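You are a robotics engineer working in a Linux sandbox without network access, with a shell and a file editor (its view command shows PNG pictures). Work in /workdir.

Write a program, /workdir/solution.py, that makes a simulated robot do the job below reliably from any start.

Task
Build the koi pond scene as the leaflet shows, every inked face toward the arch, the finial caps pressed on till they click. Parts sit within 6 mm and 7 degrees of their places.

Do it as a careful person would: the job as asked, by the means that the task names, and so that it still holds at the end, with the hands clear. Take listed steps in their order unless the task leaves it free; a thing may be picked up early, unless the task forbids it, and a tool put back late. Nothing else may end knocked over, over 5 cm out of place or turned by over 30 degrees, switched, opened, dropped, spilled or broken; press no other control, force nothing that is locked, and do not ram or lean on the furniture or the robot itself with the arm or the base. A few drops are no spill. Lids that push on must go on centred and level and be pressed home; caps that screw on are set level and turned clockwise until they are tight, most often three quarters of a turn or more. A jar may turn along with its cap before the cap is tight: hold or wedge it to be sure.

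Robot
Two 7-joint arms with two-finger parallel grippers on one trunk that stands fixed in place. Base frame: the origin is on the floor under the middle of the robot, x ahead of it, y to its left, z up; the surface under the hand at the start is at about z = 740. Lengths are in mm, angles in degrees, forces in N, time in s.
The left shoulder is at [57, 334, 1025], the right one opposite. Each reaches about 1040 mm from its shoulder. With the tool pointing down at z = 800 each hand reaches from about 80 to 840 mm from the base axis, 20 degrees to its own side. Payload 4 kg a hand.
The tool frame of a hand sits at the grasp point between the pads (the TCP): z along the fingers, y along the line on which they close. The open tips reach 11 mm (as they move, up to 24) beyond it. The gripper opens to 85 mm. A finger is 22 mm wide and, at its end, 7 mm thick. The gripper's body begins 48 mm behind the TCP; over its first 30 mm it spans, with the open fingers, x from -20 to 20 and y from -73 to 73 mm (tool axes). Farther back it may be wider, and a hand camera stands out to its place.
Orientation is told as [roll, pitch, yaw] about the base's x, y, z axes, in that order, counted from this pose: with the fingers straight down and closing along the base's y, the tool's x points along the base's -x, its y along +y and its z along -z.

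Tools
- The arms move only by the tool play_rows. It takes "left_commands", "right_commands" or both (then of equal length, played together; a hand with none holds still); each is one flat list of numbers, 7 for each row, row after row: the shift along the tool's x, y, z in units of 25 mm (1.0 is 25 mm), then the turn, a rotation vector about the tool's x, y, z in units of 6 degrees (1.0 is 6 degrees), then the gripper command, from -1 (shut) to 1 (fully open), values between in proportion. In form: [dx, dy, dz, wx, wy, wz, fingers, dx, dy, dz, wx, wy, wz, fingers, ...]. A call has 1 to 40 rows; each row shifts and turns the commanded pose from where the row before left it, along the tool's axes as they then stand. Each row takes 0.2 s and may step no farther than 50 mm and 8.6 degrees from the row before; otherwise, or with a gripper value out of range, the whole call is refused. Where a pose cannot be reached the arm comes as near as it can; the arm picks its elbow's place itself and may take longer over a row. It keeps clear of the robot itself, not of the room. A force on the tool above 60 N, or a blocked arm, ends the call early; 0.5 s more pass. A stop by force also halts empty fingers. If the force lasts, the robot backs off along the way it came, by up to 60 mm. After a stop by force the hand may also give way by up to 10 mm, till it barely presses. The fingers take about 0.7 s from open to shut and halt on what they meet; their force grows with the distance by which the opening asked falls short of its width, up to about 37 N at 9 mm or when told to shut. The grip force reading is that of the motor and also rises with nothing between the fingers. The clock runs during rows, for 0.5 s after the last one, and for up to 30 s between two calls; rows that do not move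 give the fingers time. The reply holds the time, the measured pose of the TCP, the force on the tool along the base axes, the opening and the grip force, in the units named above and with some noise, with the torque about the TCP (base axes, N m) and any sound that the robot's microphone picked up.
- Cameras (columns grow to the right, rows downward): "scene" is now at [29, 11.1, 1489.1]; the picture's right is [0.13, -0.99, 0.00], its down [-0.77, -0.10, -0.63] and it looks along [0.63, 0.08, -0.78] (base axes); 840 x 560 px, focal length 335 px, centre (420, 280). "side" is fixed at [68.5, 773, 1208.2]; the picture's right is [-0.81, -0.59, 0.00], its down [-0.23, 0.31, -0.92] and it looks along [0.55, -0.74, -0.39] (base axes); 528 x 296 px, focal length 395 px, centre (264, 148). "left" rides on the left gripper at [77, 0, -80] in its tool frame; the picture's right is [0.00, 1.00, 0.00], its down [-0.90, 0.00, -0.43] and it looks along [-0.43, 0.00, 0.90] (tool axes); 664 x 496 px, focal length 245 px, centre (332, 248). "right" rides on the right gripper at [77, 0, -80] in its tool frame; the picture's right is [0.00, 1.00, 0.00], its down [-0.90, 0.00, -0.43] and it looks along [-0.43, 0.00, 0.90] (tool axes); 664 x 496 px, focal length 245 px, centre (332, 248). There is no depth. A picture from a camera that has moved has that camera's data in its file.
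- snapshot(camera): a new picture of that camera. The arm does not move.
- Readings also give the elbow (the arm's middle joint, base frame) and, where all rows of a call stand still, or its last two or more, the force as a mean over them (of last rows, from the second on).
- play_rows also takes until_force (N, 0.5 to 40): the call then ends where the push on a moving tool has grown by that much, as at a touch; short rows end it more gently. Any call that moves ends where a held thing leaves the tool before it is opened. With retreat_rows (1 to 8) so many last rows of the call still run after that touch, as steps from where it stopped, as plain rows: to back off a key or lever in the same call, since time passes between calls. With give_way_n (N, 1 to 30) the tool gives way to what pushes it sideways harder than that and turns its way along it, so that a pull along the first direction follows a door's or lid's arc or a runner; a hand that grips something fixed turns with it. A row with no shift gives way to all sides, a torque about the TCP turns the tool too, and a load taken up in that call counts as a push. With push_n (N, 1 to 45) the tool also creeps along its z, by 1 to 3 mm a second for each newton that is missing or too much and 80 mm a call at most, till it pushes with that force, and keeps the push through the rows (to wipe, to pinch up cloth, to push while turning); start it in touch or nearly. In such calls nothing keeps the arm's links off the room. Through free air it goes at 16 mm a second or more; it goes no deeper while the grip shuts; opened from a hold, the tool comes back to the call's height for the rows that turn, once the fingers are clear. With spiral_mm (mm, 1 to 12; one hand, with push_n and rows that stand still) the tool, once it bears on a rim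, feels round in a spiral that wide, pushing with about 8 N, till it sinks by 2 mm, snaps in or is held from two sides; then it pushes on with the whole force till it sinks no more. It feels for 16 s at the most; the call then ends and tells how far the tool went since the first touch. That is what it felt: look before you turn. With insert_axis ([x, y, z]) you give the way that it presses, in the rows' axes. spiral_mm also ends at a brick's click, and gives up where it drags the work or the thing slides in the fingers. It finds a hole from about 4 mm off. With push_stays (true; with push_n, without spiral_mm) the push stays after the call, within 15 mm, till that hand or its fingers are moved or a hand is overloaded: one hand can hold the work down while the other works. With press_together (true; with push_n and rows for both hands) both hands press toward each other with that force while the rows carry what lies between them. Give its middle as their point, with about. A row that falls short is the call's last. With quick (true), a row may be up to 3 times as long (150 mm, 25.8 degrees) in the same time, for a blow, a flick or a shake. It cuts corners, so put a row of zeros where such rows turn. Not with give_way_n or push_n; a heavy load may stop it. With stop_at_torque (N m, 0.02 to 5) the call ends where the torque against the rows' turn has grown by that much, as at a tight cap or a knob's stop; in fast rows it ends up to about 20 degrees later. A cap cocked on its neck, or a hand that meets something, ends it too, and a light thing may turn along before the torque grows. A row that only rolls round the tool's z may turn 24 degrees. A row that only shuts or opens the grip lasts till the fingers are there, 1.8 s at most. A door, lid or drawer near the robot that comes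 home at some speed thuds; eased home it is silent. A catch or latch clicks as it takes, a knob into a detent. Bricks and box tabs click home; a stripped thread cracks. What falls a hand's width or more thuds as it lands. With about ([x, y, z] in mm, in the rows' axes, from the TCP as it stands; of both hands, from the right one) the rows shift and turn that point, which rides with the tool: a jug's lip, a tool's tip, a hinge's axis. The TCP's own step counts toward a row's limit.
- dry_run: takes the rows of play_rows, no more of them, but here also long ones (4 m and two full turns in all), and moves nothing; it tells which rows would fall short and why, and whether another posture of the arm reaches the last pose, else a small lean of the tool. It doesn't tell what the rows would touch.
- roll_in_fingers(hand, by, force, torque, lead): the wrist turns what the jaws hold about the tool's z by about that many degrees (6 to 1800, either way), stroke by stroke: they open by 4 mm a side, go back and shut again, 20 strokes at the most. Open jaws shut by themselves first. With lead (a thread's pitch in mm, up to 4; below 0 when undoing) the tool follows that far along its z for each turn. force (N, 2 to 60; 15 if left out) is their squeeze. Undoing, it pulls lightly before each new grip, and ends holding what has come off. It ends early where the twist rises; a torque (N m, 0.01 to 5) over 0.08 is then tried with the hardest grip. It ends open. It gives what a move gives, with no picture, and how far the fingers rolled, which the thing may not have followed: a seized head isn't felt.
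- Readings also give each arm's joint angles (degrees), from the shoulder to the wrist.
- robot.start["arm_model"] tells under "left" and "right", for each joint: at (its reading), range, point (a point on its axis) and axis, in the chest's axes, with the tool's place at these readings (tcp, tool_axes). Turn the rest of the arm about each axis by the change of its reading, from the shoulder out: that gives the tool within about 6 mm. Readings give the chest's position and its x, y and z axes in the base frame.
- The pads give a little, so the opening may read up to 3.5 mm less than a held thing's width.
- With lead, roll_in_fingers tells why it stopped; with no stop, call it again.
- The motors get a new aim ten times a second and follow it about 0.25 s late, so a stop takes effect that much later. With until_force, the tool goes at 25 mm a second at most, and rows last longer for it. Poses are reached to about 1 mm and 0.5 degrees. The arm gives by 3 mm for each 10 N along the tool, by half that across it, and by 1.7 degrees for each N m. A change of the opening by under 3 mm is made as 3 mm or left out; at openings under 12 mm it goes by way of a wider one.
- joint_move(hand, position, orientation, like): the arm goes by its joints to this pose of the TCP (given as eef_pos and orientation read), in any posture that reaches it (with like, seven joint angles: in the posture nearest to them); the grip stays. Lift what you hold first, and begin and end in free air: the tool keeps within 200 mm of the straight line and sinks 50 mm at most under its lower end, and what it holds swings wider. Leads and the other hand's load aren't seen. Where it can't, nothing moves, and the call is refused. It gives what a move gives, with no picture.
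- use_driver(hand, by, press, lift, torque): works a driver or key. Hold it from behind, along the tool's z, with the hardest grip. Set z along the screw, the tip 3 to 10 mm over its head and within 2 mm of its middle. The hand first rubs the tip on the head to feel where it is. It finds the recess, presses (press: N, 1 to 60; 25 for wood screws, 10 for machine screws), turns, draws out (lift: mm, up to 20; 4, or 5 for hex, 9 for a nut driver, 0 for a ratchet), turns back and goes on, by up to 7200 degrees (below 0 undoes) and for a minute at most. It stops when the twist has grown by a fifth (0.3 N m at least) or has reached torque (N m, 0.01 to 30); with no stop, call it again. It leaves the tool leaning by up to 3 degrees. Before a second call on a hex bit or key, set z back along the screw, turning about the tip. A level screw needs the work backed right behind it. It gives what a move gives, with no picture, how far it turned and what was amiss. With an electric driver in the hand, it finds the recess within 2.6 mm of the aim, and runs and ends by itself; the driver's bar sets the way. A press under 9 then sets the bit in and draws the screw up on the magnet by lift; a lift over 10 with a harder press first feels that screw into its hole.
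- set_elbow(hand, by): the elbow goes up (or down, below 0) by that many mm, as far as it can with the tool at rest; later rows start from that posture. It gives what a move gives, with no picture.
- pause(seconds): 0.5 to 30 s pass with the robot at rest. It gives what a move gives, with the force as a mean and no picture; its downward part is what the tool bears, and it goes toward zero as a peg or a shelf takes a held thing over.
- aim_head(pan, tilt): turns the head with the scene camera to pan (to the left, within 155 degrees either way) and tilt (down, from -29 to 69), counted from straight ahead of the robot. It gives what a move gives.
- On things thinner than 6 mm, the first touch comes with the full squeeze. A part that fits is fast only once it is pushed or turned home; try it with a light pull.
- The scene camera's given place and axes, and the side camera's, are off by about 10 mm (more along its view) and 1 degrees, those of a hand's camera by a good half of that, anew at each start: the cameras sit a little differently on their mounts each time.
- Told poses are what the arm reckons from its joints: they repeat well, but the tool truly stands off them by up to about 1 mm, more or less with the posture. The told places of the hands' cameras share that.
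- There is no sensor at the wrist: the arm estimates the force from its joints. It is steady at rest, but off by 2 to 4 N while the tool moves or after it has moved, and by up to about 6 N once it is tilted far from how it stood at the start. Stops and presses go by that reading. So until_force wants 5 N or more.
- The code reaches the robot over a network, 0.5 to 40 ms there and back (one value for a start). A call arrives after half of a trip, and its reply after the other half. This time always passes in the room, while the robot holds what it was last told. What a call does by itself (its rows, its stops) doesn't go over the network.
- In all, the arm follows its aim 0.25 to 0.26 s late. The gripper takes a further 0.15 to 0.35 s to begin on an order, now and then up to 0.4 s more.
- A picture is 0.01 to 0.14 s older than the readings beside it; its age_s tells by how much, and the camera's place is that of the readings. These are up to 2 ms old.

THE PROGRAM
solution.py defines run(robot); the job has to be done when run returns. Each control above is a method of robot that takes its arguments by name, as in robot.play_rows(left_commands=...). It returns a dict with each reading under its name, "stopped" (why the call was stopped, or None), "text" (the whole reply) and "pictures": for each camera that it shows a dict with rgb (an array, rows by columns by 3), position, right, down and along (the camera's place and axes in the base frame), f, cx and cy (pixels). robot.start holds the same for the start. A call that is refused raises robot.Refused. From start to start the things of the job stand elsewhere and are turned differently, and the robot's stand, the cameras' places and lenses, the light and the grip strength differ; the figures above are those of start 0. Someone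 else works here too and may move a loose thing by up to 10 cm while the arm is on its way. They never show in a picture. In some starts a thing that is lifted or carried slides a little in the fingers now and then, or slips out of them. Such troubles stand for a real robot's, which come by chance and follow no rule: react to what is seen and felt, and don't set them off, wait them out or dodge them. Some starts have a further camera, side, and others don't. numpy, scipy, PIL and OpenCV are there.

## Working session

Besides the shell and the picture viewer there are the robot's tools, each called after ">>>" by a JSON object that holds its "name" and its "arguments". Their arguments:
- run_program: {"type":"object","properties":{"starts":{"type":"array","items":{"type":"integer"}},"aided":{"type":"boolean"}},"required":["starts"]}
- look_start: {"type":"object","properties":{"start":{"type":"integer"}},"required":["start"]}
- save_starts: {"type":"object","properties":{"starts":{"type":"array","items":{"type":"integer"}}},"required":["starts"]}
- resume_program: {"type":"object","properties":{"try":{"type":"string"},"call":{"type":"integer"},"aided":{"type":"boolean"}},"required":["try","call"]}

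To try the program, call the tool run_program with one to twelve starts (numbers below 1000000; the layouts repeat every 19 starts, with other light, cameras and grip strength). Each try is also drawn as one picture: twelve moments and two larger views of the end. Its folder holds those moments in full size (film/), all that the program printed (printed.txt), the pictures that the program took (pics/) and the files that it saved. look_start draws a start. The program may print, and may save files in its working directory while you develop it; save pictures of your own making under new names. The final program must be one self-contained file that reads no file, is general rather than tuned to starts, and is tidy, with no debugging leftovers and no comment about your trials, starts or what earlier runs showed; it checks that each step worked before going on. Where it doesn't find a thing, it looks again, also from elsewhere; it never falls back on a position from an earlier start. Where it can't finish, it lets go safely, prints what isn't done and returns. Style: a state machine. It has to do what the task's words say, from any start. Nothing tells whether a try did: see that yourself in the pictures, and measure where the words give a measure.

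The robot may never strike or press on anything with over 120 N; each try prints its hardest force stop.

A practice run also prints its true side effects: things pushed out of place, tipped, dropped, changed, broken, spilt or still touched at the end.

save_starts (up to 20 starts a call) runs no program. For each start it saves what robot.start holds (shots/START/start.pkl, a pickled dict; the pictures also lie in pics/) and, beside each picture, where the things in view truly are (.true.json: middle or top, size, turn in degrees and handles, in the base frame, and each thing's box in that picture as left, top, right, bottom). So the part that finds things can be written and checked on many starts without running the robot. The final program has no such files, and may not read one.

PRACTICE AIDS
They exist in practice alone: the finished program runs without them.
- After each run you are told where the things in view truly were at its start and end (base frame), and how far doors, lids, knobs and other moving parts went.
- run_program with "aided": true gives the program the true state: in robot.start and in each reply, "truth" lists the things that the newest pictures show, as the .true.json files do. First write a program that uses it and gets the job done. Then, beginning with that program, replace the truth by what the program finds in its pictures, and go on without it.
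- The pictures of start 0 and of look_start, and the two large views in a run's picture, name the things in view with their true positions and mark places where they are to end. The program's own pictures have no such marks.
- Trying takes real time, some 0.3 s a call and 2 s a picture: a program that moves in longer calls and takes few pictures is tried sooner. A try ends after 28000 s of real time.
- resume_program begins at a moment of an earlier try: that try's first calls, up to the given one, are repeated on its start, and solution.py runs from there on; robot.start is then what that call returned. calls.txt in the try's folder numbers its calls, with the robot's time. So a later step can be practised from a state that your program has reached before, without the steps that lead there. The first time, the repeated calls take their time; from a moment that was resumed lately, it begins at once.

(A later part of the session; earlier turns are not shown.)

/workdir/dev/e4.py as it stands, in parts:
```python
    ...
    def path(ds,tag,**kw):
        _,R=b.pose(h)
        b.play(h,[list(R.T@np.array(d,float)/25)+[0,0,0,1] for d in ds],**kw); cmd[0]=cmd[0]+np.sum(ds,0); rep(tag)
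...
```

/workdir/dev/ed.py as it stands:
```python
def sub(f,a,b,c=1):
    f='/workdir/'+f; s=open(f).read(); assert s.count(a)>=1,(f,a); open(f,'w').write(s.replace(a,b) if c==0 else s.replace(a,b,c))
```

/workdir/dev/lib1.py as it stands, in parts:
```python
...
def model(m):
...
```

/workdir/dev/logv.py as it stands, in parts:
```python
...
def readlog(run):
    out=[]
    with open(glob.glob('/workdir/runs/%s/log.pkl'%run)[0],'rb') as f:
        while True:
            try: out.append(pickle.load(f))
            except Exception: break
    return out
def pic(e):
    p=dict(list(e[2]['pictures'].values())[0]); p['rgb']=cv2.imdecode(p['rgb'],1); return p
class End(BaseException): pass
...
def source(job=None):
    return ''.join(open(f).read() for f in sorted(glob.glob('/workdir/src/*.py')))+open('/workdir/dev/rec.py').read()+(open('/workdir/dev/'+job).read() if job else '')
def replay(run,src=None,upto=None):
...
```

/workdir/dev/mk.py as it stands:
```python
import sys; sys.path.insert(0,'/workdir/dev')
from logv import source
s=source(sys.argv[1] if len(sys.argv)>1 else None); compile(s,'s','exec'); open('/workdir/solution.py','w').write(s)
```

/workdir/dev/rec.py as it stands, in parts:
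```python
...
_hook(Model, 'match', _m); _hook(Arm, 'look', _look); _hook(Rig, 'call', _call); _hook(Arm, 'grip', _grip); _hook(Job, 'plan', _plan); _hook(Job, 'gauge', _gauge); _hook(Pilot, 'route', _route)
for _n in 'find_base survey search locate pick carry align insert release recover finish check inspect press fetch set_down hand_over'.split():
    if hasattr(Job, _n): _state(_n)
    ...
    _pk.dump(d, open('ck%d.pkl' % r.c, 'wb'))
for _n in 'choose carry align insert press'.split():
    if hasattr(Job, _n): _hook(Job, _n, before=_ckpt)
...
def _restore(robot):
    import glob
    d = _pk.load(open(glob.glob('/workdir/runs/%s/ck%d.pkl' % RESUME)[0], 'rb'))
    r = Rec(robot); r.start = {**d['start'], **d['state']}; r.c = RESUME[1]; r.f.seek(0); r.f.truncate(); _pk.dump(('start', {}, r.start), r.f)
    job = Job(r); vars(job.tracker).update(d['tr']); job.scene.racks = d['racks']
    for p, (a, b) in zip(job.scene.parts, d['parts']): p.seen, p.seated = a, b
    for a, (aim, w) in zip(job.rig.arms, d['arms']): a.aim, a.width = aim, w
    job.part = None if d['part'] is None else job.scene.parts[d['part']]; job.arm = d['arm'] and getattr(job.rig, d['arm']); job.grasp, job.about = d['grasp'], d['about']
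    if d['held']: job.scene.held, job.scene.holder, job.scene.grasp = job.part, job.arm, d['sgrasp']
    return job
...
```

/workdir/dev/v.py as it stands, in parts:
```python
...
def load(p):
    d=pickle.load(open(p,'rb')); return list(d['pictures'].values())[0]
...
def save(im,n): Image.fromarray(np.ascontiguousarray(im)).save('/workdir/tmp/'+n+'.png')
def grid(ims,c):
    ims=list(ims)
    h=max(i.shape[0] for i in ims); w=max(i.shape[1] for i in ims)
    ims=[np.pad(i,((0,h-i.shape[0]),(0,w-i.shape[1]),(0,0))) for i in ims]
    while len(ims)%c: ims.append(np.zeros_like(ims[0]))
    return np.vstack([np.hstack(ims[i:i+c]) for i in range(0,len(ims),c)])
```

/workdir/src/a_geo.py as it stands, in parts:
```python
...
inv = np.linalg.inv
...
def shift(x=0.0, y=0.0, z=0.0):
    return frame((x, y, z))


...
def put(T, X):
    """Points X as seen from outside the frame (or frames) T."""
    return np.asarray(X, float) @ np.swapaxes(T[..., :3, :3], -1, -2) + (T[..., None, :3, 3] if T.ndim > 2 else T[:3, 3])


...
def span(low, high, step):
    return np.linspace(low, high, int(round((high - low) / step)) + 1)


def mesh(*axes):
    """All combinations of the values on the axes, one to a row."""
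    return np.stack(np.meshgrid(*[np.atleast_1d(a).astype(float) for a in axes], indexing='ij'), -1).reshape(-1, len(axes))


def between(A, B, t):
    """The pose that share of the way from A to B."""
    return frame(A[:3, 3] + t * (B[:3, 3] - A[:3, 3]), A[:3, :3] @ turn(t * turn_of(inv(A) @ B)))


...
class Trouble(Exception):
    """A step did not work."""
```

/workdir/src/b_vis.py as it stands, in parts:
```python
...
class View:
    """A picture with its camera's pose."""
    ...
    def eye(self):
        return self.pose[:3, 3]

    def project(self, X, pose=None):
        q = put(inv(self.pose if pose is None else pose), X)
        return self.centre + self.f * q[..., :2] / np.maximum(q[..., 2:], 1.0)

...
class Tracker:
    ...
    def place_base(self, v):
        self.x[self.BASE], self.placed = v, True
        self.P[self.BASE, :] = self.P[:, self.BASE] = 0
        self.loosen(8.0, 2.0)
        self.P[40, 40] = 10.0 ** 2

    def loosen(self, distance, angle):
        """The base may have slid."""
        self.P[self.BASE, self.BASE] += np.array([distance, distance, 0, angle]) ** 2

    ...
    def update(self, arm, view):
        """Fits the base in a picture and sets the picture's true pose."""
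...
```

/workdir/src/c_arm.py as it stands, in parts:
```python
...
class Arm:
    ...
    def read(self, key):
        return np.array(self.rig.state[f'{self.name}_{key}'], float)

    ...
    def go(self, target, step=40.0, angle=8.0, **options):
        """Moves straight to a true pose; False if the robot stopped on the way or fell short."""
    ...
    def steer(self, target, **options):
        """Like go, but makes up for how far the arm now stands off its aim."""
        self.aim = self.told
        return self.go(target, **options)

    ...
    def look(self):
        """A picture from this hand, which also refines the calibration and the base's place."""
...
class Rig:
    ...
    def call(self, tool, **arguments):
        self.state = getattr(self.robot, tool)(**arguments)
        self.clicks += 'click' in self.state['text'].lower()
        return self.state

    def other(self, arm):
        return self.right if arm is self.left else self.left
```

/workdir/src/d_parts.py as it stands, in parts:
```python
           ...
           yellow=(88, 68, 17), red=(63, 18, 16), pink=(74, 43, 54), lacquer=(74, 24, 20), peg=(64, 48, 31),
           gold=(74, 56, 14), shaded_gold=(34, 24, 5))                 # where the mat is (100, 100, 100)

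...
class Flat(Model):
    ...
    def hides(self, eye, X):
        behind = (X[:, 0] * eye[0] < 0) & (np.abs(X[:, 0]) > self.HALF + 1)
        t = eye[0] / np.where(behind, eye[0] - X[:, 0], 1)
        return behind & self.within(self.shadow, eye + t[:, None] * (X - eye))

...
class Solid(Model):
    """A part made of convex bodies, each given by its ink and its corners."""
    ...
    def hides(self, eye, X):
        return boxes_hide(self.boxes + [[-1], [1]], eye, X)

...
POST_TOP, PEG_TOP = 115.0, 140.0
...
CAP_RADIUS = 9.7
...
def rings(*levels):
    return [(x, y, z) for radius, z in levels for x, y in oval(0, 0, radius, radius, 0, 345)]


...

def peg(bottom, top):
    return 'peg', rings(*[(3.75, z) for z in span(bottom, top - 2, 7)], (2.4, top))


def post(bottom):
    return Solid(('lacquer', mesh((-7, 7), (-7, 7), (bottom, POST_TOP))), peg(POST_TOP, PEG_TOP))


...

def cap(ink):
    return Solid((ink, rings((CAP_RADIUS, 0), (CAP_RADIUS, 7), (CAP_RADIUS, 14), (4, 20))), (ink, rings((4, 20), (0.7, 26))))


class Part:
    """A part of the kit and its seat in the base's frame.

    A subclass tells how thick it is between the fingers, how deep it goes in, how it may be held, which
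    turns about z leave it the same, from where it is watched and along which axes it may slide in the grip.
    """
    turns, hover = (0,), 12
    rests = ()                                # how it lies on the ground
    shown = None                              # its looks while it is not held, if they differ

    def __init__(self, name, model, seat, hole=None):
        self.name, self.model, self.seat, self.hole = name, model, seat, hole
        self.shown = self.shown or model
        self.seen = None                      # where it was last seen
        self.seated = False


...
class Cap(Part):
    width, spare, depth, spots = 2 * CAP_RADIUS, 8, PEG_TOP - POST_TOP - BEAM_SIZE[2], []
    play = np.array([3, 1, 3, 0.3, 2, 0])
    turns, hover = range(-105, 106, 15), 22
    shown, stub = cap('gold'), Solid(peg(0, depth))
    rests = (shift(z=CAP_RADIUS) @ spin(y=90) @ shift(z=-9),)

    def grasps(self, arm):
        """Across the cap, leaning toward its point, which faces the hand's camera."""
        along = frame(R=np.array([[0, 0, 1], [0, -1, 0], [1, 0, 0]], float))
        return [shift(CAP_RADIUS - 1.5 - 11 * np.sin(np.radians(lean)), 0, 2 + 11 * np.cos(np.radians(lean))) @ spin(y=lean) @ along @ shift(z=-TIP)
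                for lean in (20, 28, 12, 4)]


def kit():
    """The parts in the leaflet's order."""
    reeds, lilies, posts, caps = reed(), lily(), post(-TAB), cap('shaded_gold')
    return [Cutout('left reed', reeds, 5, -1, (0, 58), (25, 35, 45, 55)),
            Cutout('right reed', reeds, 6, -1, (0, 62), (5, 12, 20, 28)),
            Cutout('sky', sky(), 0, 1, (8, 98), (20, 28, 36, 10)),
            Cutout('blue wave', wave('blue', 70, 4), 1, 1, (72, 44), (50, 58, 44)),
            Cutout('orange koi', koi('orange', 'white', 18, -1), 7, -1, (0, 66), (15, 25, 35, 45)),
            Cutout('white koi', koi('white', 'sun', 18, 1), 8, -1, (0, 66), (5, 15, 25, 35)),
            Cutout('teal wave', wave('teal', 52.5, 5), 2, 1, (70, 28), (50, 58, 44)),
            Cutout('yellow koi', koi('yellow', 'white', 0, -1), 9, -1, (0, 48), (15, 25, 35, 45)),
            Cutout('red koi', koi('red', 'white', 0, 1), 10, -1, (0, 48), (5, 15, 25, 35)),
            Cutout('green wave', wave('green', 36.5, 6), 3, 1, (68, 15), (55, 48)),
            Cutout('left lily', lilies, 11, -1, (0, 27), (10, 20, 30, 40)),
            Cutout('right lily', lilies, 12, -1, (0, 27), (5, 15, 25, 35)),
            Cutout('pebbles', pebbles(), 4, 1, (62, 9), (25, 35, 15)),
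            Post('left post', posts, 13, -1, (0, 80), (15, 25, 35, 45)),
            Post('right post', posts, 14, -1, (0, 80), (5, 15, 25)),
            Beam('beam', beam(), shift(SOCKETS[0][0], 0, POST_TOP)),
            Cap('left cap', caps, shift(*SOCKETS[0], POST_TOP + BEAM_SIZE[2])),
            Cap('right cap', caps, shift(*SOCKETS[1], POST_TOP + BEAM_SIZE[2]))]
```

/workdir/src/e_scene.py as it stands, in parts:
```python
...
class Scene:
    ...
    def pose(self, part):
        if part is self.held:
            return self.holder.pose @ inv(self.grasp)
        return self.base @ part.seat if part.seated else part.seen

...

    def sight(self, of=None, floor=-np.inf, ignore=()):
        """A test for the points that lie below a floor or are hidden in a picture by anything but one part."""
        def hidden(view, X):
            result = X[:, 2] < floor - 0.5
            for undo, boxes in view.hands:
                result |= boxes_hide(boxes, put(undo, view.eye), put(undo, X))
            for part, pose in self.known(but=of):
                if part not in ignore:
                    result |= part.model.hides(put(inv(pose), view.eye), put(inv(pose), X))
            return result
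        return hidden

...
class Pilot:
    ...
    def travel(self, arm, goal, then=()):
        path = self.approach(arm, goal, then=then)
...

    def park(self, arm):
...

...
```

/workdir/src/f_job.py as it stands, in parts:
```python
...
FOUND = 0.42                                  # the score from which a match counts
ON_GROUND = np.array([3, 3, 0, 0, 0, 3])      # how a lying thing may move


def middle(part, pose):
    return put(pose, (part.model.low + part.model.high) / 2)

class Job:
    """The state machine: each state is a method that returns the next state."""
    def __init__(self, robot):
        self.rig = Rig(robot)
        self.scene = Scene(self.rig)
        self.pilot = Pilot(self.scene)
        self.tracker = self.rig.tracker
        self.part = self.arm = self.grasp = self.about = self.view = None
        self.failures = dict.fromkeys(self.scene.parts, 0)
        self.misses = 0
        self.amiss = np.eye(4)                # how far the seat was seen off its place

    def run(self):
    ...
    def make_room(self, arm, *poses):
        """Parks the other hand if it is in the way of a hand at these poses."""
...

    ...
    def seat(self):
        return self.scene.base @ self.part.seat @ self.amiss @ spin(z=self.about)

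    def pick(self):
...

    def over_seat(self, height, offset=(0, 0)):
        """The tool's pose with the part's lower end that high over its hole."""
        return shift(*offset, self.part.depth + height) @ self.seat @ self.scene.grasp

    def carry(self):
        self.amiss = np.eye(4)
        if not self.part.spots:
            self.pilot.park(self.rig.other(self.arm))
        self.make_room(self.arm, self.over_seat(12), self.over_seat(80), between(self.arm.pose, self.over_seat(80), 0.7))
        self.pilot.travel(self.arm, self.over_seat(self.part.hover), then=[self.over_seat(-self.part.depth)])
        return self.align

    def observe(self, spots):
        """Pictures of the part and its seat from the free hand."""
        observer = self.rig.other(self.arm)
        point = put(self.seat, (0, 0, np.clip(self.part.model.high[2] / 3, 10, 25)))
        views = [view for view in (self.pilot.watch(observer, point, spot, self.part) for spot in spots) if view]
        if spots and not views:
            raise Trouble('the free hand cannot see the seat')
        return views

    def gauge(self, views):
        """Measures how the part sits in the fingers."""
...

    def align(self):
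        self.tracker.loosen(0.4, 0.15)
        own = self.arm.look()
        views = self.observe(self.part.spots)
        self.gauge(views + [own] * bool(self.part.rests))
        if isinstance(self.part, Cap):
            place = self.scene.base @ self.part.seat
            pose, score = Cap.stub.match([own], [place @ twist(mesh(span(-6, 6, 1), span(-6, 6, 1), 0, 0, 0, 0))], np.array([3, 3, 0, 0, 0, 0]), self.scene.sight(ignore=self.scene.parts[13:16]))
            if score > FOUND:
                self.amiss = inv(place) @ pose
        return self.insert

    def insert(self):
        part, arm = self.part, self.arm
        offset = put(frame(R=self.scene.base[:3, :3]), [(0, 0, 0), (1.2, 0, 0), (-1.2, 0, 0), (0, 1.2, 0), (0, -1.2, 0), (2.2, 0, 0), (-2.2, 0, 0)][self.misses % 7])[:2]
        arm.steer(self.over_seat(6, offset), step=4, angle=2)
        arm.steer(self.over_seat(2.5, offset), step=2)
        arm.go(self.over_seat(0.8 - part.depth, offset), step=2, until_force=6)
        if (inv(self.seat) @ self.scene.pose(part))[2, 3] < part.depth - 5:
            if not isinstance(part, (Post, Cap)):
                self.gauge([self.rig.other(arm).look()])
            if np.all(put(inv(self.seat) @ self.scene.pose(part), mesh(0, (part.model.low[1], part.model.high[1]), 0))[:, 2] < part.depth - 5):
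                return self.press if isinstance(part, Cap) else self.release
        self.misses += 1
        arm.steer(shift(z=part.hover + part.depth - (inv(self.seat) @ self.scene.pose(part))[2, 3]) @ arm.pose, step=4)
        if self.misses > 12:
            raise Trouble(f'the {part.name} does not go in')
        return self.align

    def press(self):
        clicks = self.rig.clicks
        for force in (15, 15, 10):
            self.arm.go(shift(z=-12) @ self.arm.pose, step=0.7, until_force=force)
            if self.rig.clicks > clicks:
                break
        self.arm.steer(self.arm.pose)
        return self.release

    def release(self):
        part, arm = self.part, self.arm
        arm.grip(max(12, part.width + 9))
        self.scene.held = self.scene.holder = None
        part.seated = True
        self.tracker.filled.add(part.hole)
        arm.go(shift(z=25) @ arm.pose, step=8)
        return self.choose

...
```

```bash
cd /workdir && PYTHONPATH=dev python - <<'E'
from ed import sub
f='src/d_parts.py'
sub(f,'gold=(74, 56, 14), shaded_gold=(34, 24, 5))  ','gold=(74, 56, 14))  ')
sub(f,'''def cap(ink):
    return Solid((ink, rings((CAP_RADIUS, 0), (CAP_RADIUS, 7), (CAP_RADIUS, 14), (4, 20))), (ink, rings((4, 20), (0.7, 26))))''',
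'''def cap():
    return Solid(('gold', rings((CAP_RADIUS, 0), (CAP_RADIUS, 7), (CAP_RADIUS, 14), (4, 20))), ('gold', rings((4, 20), (0.7, 26))))''')
sub(f,"cap('shaded_gold')","cap()")
sub(f,'''    shown, stub = cap('gold'), Solid(peg(0, depth))
''','')
sub(f,'''    turns, hover = (0,), 12
''','''    turns = (0,)
''')
sub(f,'''    turns, hover = range(-105, 106, 15), 22
''','''    turns = range(-105, 106, 15)
''')
sub(f,'''    play = np.array([3, 1, 3, 0.3, 2, 0])
''','')
sub(f,'''def peg(bottom, top):
    return 'peg', rings(*[(3.75, z) for z in span(bottom, top - 2, 7)], (2.4, top))


def post(bottom):
    return Solid(('lacquer', mesh((-7, 7), (-7, 7), (bottom, POST_TOP))), peg(POST_TOP, PEG_TOP))''','''def post(bottom):
    peg = rings(*[(3.75, z) for z in span(POST_TOP, PEG_TOP - 2, 7)], (2.4, PEG_TOP))
    return Solid(('lacquer', mesh((-7, 7), (-7, 7), (bottom, POST_TOP))), ('peg', peg))''')
f='src/e_scene.py'
sub(f,'def sight(self, of=None, floor=-np.inf, ignore=()):','def sight(self, of=None, floor=-np.inf):')
sub(f,'''                if part not in ignore:
                    result |= part.model.hides(''','''                result |= part.model.hides(''')
sub('src/c_arm.py',"self.clicks += 'click' in self.state['text'].lower()","self.clicks += any(sound in self.state['text'] for sound in ('click', 'snap'))")
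f='src/f_job.py'
s=open('/workdir/'+f).read()
i=s.index('    def over_seat('); j=s.index('    def observe(')
s=s[:i]+'''    def over_seat(self, height, offset=(0, 0)):
        """The tool's pose with the part's lower end that high over its hole."""
        return self.seat @ shift(*offset, self.part.depth + height) @ self.scene.grasp

    @property
    def height(self):
        """How far the held part is above its seat."""
        return (inv(self.seat) @ self.scene.pose(self.part))[2, 3]

    def carry(self):
        if not self.part.spots:
            self.pilot.park(self.rig.other(self.arm))
        self.make_room(self.arm, self.over_seat(12), self.over_seat(80), between(self.arm.pose, self.over_seat(80), 0.7))
        self.pilot.travel(self.arm, self.over_seat(HOVER), then=[self.over_seat(-self.part.depth)])
        return self.feel if isinstance(self.part, Cap) else self.align

'''+s[j:]
i=s.index('    def align('); j=s.index('    def release(')
s=s[:i]+'''    def align(self):
        self.tracker.loosen(0.4, 0.15)
        own = self.arm.look()
        self.gauge(self.observe(self.part.spots) + [own] * isinstance(self.part, Beam))
        return self.insert

    def lower(self, offset, start, end):
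        """Comes down over the seat till the part touches something or is at the end height; gives its height."""
        self.arm.steer(self.over_seat(start + 3, offset), step=4, angle=2)
        self.arm.steer(self.over_seat(start, offset), step=2)
        self.arm.go(self.over_seat(end - self.part.depth, offset), step=2, until_force=6)
        return self.height

    def lift(self):
        self.arm.steer(shift(z=self.part.depth + HOVER - self.height) @ self.arm.pose, step=4)

    def insert(self):
        part = self.part
        if self.lower(SLOT_TRIES[self.misses % len(SLOT_TRIES)], 3, 0.8) < part.depth - 5:
            if not isinstance(part, Post):
                self.gauge([self.rig.other(self.arm).look()])
            ends = put(inv(self.seat) @ self.scene.pose(part), mesh(0, (part.model.low[1], part.model.high[1]), 0))
            if ends[:, 2].max() < part.depth - 5:
                return self.release
        self.misses += 1
        self.lift()
        if self.misses > 12:
            raise Trouble(f'the {part.name} does not go in')
        return self.align

    def feel(self):
        """Finds the peg by touch: a cap sinks much deeper where it slips over it."""
        self.arm.look()
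        self.clicks, heights = self.rig.clicks, []
        for offset in PEG_TRIES:
            heights.append(self.lower(offset, 10, -1))
            best = int(np.argmin(heights))
            if heights[best] < max(*heights, self.part.depth + 1.5) - 3.5:
                if best < len(heights) - 1:
                    self.lift()
                    self.lower(PEG_TRIES[best], 10, -1)
                return self.press
            self.lift()
        raise Trouble(f'the {self.part.name} does not find its peg')

    def press(self):
        for force in (24, 32, 40):
            if self.rig.clicks == self.clicks:
                self.arm.steer(shift(z=-force) @ self.arm.pose, step=1.5, until_force=force)
        if self.rig.clicks == self.clicks:
            self.lift()
            raise Trouble(f'the {self.part.name} does not click')
        self.arm.steer(self.arm.pose)
        return self.release

'''+s[j:]
s=s.replace('self.part.seat @ self.amiss @','self.part.seat @').replace('''        self.misses = 0
        self.amiss = np.eye(4)                # how far the seat was seen off its place
''','''        self.misses = self.clicks = 0
''').replace('if spots and not views','if not views')
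s=s.replace('''# how a lying thing may move
''','''# how a lying thing may move
HOVER = 14.0                                  # how high a part waits over its hole
SLOT_TRIES = [(0, 0), (1.2, 0), (-1.2, 0), (0, 1.2), (0, -1.2), (2.2, 0), (-2.2, 0)]
PEG_TRIES = [(0, 0), (-3, 0), (3, 0), (0, 3), (0, -3), (-6, 0), (-3, 3), (-3, -3), (3, 3), (3, -3), (-9, 0), (6, 0)]
''')
open('/workdir/'+f,'w').write(s)
sub('dev/rec.py',"release recover finish","release feel recover finish")
sub('dev/rec.py',"'choose carry align insert press'","'choose carry align feel'")
E
python dev/mk.py
```

```text
(no output)
```

>>> {"name": "run_program", "arguments": {"starts": [0,12,9,17]}}

```text
start 0: the program ran to its end; ended at 8 s after 4 calls; force stops 0; side effects: none; picture: runs/015_start0/film.png
truly, at the start (base frame, mm): sky panel middle [700.0, 355.0, 822.0], turned -90.0 degrees; reed cutout middle [700.0, -75.0, 813.0], turned -90.0 degrees; reed cutout middle [700.0, -235.0, 813.0], turned -90.0 degrees; wave panel middle [640.0, 355.0, 794.0], turned -90.0 degrees; koi cutout middle [625.0, -235.0, 801.0], turned -90.0 degrees; koi cutout middle [625.0, -65.0, 801.0], turned -90.0 degrees; wave panel middle [580.0, 355.0, 786.0], turned -90.0 degrees; koi cutout middle [625.0, -150.0, 792.0], turned -90.0 degrees; koi cutout middle [550.0, -235.0, 792.0], turned -90.0 degrees; wave panel middle [520.0, 355.0, 778.0], turned -90.0 degrees; lily cutout middle [550.0, -70.0, 782.0], turned -90.0 degrees; lily cutout middle [550.0, -150.0, 782.0], turned -90.0 degrees; pebble panel middle [460.0, 355.0, 771.0], turned -90.0 degrees; arch post middle [700.0, -128.0, 829.0], turned -90.0 degrees; arch post middle [700.0, -182.0, 829.0], turned -90.0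 degrees; arch beam middle [468.0, 100.0, 757.0], turned -90.0 degrees
truly, at the end (base frame, mm): sky panel middle [700.0, 355.0, 822.0], turned -90.0 degrees; reed cutout middle [700.0, -75.0, 813.0], turned -90.0 degrees; reed cutout middle [700.0, -235.0, 813.0], turned -90.0 degrees; wave panel middle [640.0, 355.0, 794.0], turned -90.0 degrees; koi cutout middle [625.0, -235.0, 801.0], turned -90.0 degrees; koi cutout middle [625.0, -65.0, 801.0], turned -90.0 degrees; wave panel middle [580.0, 355.0, 786.0], turned -90.0 degrees; koi cutout middle [625.0, -150.0, 792.0], turned -90.0 degrees; koi cutout middle [550.0, -235.0, 792.0], turned -90.0 degrees; wave panel middle [520.0, 355.0, 778.0], turned -90.0 degrees; lily cutout middle [550.0, -70.0, 782.0], turned -90.0 degrees; lily cutout middle [550.0, -150.0, 782.0], turned -90.0 degrees; pebble panel middle [460.0, 355.0, 771.0], turned -90.0 degrees; arch post middle [700.0, -128.0, 829.0], turned -90.0 degrees; arch post middle [700.0, -182.0, 829.0], turned -90.0 degrees; arch beam middle [468.0, 100.0, 757.0], turned -90.0 degrees
: job.run()
                   ~~~~~~~^^
  File "solution.py", line 1110, in run
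    state = state()
  File "solution.py", line 1473, in g
    r = f(self, *a, **k)
  File "solution.py", line 1122, in find_base
    view = self.pilot.watch(arm, (x, y, 760), (430, 65, 0))
  File "solution.py", line 1067, in watch
    poses = self.viewpoints(arm, point, spot, subject)
  File "solution.py", line 1055, in viewpoints
    X = point[None] if subject is None else put(self.scene.pose(subject), subject.shown.cloud[::7])
        ~~~~~^^^^^^
TypeError: tuple indices must be integers or slices, not NoneType

start 12: the program ran to its end; ended at 8 s after 4 calls; force stops 0; side effects: none; picture: runs/015_start12/film.png
truly, at the start (base frame, mm): sky panel middle [550.0, 305.0, 822.0], turned -90.0 degrees; reed cutout middle [550.0, -124.0, 813.0], turned -90.0 degrees; reed cutout middle [550.0, -284.0, 813.0], turned -90.0 degrees; wave panel middle [490.0, 305.0, 794.0], turned -90.0 degrees; koi cutout middle [475.0, -285.0, 801.0], turned -90.0 degrees; koi cutout middle [475.0, -115.0, 801.0], turned -90.0 degrees; wave panel middle [430.0, 305.0, 786.0], turned -90.0 degrees; koi cutout middle [475.0, -200.0, 792.0], turned -90.0 degrees; koi cutout middle [400.0, -285.0, 792.0], turned -90.0 degrees; wave panel middle [370.0, 305.0, 778.0], turned -90.0 degrees; lily cutout middle [400.0, -120.0, 782.0], turned -90.0 degrees; lily cutout middle [400.0, -200.0, 782.0], turned -90.0 degrees; pebble panel middle [310.0, 305.0, 771.0], turned -90.0 degrees; arch post middle [550.0, -178.0, 829.0], turned -90.0 degrees; arch post middle [550.0, -232.0, 829.0], turned -90.0 degrees; arch beam middle [318.0, 50.0, 757.0], turned -90.0 degrees
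truly, at the end (base frame, mm): sky panel middle [550.0, 305.0, 822.0], turned -90.0 degrees; reed cutout middle [550.0, -124.0, 813.0], turned -90.0 degrees; reed cutout middle [550.0, -284.0, 813.0], turned -90.0 degrees; wave panel middle [490.0, 305.0, 794.0], turned -90.0 degrees; koi cutout middle [475.0, -285.0, 801.0], turned -90.0 degrees; koi cutout middle [475.0, -115.0, 801.0], turned -90.0 degrees; wave panel middle [430.0, 305.0, 786.0], turned -90.0 degrees; koi cutout middle [475.0, -200.0, 792.0], turned -90.0 degrees; koi cutout middle [400.0, -285.0, 792.0], turned -90.0 degrees; wave panel middle [370.0, 305.0, 778.0], turned -90.0 degrees; lily cutout middle [400.0, -120.0, 782.0], turned -90.0 degrees; lily cutout middle [400.0, -200.0, 782.0], turned -90.0 degrees; pebble panel middle [310.0, 305.0, 771.0], turned -90.0 degrees; arch post middle [550.0, -178.0, 829.0], turned -90.0 degrees; arch post middle [550.0, -232.0, 829.0], turned -90.0 degrees; arch beam middle [318.0, 50.0, 757.0], turned -90.0 degrees
: job.run()
                   ~~~~~~~^^
  File "solution.py", line 1110, in run
    state = state()
  File "solution.py", line 1473, in g
    r = f(self, *a, **k)
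  File "solution.py", line 1122, in find_base
    view = self.pilot.watch(arm, (x, y, 760), (430, 65, 0))
  File "solution.py", line 1067, in watch
    poses = self.viewpoints(arm, point, spot, subject)
  File "solution.py", line 1055, in viewpoints
    X = point[None] if subject is None else put(self.scene.pose(subject), subject.shown.cloud[::7])
        ~~~~~^^^^^^
TypeError: tuple indices must be integers or slices, not NoneType

start 9: the program ran to its end; ended at 22 s after 4 calls; force stops 0; side effects: none; picture: runs/015_start9/film.png
truly, at the start (base frame, mm): sky panel middle [750.0, 305.0, 822.0], turned -90.0 degrees; reed cutout middle [750.0, -124.0, 813.0], turned -90.0 degrees; reed cutout middle [750.0, -284.0, 813.0], turned -90.0 degrees; wave panel middle [690.0, 305.0, 794.0], turned -90.0 degrees; koi cutout middle [675.0, -285.0, 801.0], turned -90.0 degrees; koi cutout middle [675.0, -115.0, 801.0], turned -90.0 degrees; wave panel middle [630.0, 305.0, 786.0], turned -90.0 degrees; koi cutout middle [675.0, -199.0, 792.0], turned -90.0 degrees; koi cutout middle [600.0, -285.0, 792.0], turned -90.0 degrees; wave panel middle [570.0, 305.0, 778.0], turned -90.0 degrees; lily cutout middle [600.0, -120.0, 782.0], turned -90.0 degrees; lily cutout middle [600.0, -200.0, 782.0], turned -90.0 degrees; pebble panel middle [510.0, 305.0, 771.0], turned -90.0 degrees; arch post middle [750.0, -178.0, 829.0], turned -90.0 degrees; arch post middle [750.0, -232.0, 829.0], turned -90.0 degrees; arch beam middle [518.0, 50.0, 757.0], turned -90.0 degrees
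truly, at the end (base frame, mm): sky panel middle [750.0, 305.0, 822.0], turned -90.0 degrees; reed cutout middle [750.0, -124.0, 813.0], turned -90.0 degrees; reed cutout middle [750.0, -284.0, 813.0], turned -90.0 degrees; wave panel middle [690.0, 305.0, 794.0], turned -90.0 degrees; koi cutout middle [675.0, -285.0, 801.0], turned -90.0 degrees; koi cutout middle [675.0, -115.0, 801.0], turned -90.0 degrees; wave panel middle [630.0, 305.0, 786.0], turned -90.0 degrees; koi cutout middle [675.0, -199.0, 792.0], turned -90.0 degrees; koi cutout middle [600.0, -285.0, 792.0], turned -90.0 degrees; wave panel middle [570.0, 305.0, 778.0], turned -90.0 degrees; lily cutout middle [600.0, -120.0, 782.0], turned -90.0 degrees; lily cutout middle [600.0, -200.0, 782.0], turned -90.0 degrees; pebble panel middle [510.0, 305.0, 771.0], turned -90.0 degrees; arch post middle [750.0, -178.0, 829.0], turned -90.0 degrees; arch post middle [750.0, -232.0, 829.0], turned -90.0 degrees; arch beam middle [518.0, 50.0, 757.0], turned -90.0 degrees
: job.run()
                   ~~~~~~~^^
  File "solution.py", line 1110, in run
    state = state()
  File "solution.py", line 1473, in g
    r = f(self, *a, **k)
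  File "solution.py", line 1122, in find_base
    view = self.pilot.watch(arm, (x, y, 760), (430, 65, 0))
  File "solution.py", line 1067, in watch
    poses = self.viewpoints(arm, point, spot, subject)
  File "solution.py", line 1055, in viewpoints
    X = point[None] if subject is None else put(self.scene.pose(subject), subject.shown.cloud[::7])
        ~~~~~^^^^^^
TypeError: tuple indices must be integers or slices, not NoneType

start 17: the program ran to its end; ended at 24 s after 4 calls; force stops 0; side effects: none; picture: runs/015_start17/film.png
truly, at the start (base frame, mm): sky panel middle [600.0, 205.0, 822.0], turned -90.0 degrees; reed cutout middle [600.0, -224.0, 813.0], turned -90.0 degrees; reed cutout middle [600.0, -384.0, 813.0], turned -90.0 degrees; wave panel middle [540.0, 205.0, 794.0], turned -90.0 degrees; koi cutout middle [525.0, -385.0, 801.0], turned -90.0 degrees; koi cutout middle [525.0, -215.0, 801.0], turned -90.0 degrees; wave panel middle [480.0, 205.0, 786.0], turned -90.0 degrees; koi cutout middle [525.0, -300.0, 792.0], turned -90.0 degrees; koi cutout middle [450.0, -385.0, 792.0], turned -90.0 degrees; wave panel middle [420.0, 205.0, 778.0], turned -90.0 degrees; lily cutout middle [450.0, -220.0, 782.0], turned -90.0 degrees; lily cutout middle [450.0, -300.0, 782.0], turned -90.0 degrees; pebble panel middle [360.0, 205.0, 771.0], turned -90.0 degrees; arch post middle [600.0, -278.0, 829.0], turned -90.0 degrees; arch post middle [600.0, -332.0, 829.0], turned -90.0 degrees; arch beam middle [366.0, -84.0, 757.0], turned 91.0 degrees
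truly, at the end (base frame, mm): sky panel middle [600.0, 205.0, 822.0], turned -90.0 degrees; reed cutout middle [600.0, -224.0, 813.0], turned -90.0 degrees; reed cutout middle [600.0, -384.0, 813.0], turned -90.0 degrees; wave panel middle [540.0, 205.0, 794.0], turned -90.0 degrees; koi cutout middle [525.0, -385.0, 801.0], turned -90.0 degrees; koi cutout middle [525.0, -215.0, 801.0], turned -90.0 degrees; wave panel middle [480.0, 205.0, 786.0], turned -90.0 degrees; koi cutout middle [525.0, -300.0, 792.0], turned -90.0 degrees; koi cutout middle [450.0, -385.0, 792.0], turned -90.0 degrees; wave panel middle [420.0, 205.0, 778.0], turned -90.0 degrees; lily cutout middle [450.0, -220.0, 782.0], turned -90.0 degrees; lily cutout middle [450.0, -300.0, 782.0], turned -90.0 degrees; pebble panel middle [360.0, 205.0, 771.0], turned -90.0 degrees; arch post middle [600.0, -278.0, 829.0], turned -90.0 degrees; arch post middle [600.0, -332.0, 829.0], turned -90.0 degrees; arch beam middle [366.0, -84.0, 757.0], turned 91.0 degrees
: job.run()
                   ~~~~~~~^^
  File "solution.py", line 1110, in run
    state = state()
  File "solution.py", line 1473, in g
    r = f(self, *a, **k)
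  File "solution.py", line 1122, in find_base
    view = self.pilot.watch(arm, (x, y, 760), (430, 65, 0))
  File "solution.py", line 1067, in watch
    poses = self.viewpoints(arm, point, spot, subject)
  File "solution.py", line 1055, in viewpoints
    X = point[None] if subject is None else put(self.scene.pose(subject), subject.shown.cloud[::7])
        ~~~~~^^^^^^
TypeError: tuple indices must be integers or slices, not NoneType
```

```bash
cd /workdir && PYTHONPATH=dev python - <<'E'
from ed import sub
sub('src/e_scene.py',"X = point[None] if subject is None","X = np.array([point]) if subject is None")
E
ls shots | head -30; ls shots/0; cat shots/0/pics/*scene.true.json | head -c 900; python - <<'E'
import sys; sys.path.insert(0,'/workdir/dev')
from logv import *
L=readlog('011*')
n=0
for e in L:
    if e[0]=='dry_run' and ('fall short' in e[2]['text'] or n==0): print(e[2]['text'][:500]); print('--'); n+=1
    if n>5: break
E
```

```text
0
1
10
11
12
13
14
15
16
17
18
2
3
4
5
6
7
8
9
pics
start.pkl
{"time_s": 0.0, "things": [{"name": "sky panel", "centre": [700.0, 355.0, 822.0], "size": [172.0, 3.0, 139.0], "yaw": -90.0, "tilt": 0, "foot_top_z": [752.0, 892.0], "box": [305, 215, 369, 251]}, {"name": "reed cutout", "centre": [700.0, -75.0, 813.0], "size": [35.0, 3.0, 122.0], "yaw": -90.0, "tilt": 0, "foot_top_z": [752.0, 874.0], "box": [479, 236, 493, 263]}, {"name": "reed cutout", "centre": [700.0, -235.0, 813.0], "size": [35.0, 3.0, 122.0], "yaw": -90.0, "tilt": 0, "foot_top_z": [752.0, 874.0], "box": [534, 242, 554, 269]}, {"name": "wave panel", "centre": [640.0, 355.0, 794.0], "size": [172.0, 3.0, 84.0], "yaw": -90.0, "tilt": 0, "foot_top_z": [752.0, 836.0], "box": [301, 242, 364, 265]}, {"name": "koi cutout", "centre": [625.0, -235.0, 801.0], "size": [58.0, 3.0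, 96.0], "yaw": -90.0, "tilt": 0, "foot_top_z": [752.0, 849.0], "box": [535, 268, 559, 289]}, {"name": "koi cutout", "cevery row is in reach
--
right hand would fall short: row 3, 4, 5, 6 (row 3: joint 6, 7 at its end (1 is at the shoulder); short by 4.0 mm and 25.0 degrees; another posture of the arm reaches the last pose)
--
right hand would fall short: row 4, 5, 6, 7, 8 (row 4: joint 6, 7 at its end (1 is at the shoulder); short by 3.0 mm and 25.0 degrees; another posture of the arm reaches the last pose)
--
left hand would fall short: row 3, 4, 5, 6 (row 3: the arm would meet the other arm; short by 5.0 mm and 2.0 degrees; no clear posture reaches the last pose from here; it does with the tool turned by [-4.0, -4.0, -14.0] degrees about the base axes)
--
left hand would fall short: row 4, 5, 6 (row 4: the arm would meet the other arm; short by 92.0 mm and 32.0 degrees; no clear posture reaches the last pose from here; it does with the tool turned by [-4.0, -4.0, -14.0] degrees about the base axes)
--
left hand would fall short: row 3, 4, 5, 6 (row 3: the arm would meet the other arm; short by 4.0 mm and 1.0 degrees; no clear posture reaches the last pose from here; it does with the tool turned by [5.0, 5.0, 13.0] degrees about the base axes)
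--
```

```bash
cd /workdir/dev && cat > t9.py <<'E'
from logv import *; from v import *
import pickle, types
ns={}; exec(compile(''.join(open(f).read() for f in sorted(glob.glob('/workdir/src/*.py'))),'s','exec'),ns); globals().update({k:ns[k] for k in 'shift put frame spin inv View Job turn_of'.split()})
OFF=[(0,0),(-50,-50),(0,-100),(0,50),(-100,-100),(-50,-100),(0,-100),(0,-100),(-50,0),(50,-50),(50,-100),(-100,0),(-150,-50),(-50,0),(-100,0),(-50,50),(-50,0),(-100,-150),(0,50)]
ims=[]
for s in range(19):
    st=pickle.load(open('/workdir/shots/%d/start.pkl'%s,'rb')); job=Job(types.SimpleNamespace(start=st)); B=np.array([615+OFF[s][0],100+OFF[s][1],769,0.]); job.tracker.place_base(B)
    v=View(st['pictures']['scene']); xs=np.arange(260,-260,-1.3); ys=np.arange(150,-480,-1.3)
    X=put(job.scene.base,ns['mesh'](xs,ys,-12)); a=v.pick(v.project(X).reshape(len(xs),len(ys),2),method=cv2.INTER_CUBIC)
    im=np.uint8(np.clip(a*170/np.median(a),0,255)); cv2.putText(im,str(s),(4,20),0,.7,(255,0,255),2); ims.append(im)
save(grid(ims,4),'a')
E
python t9.py
```

```text
(no output)
```

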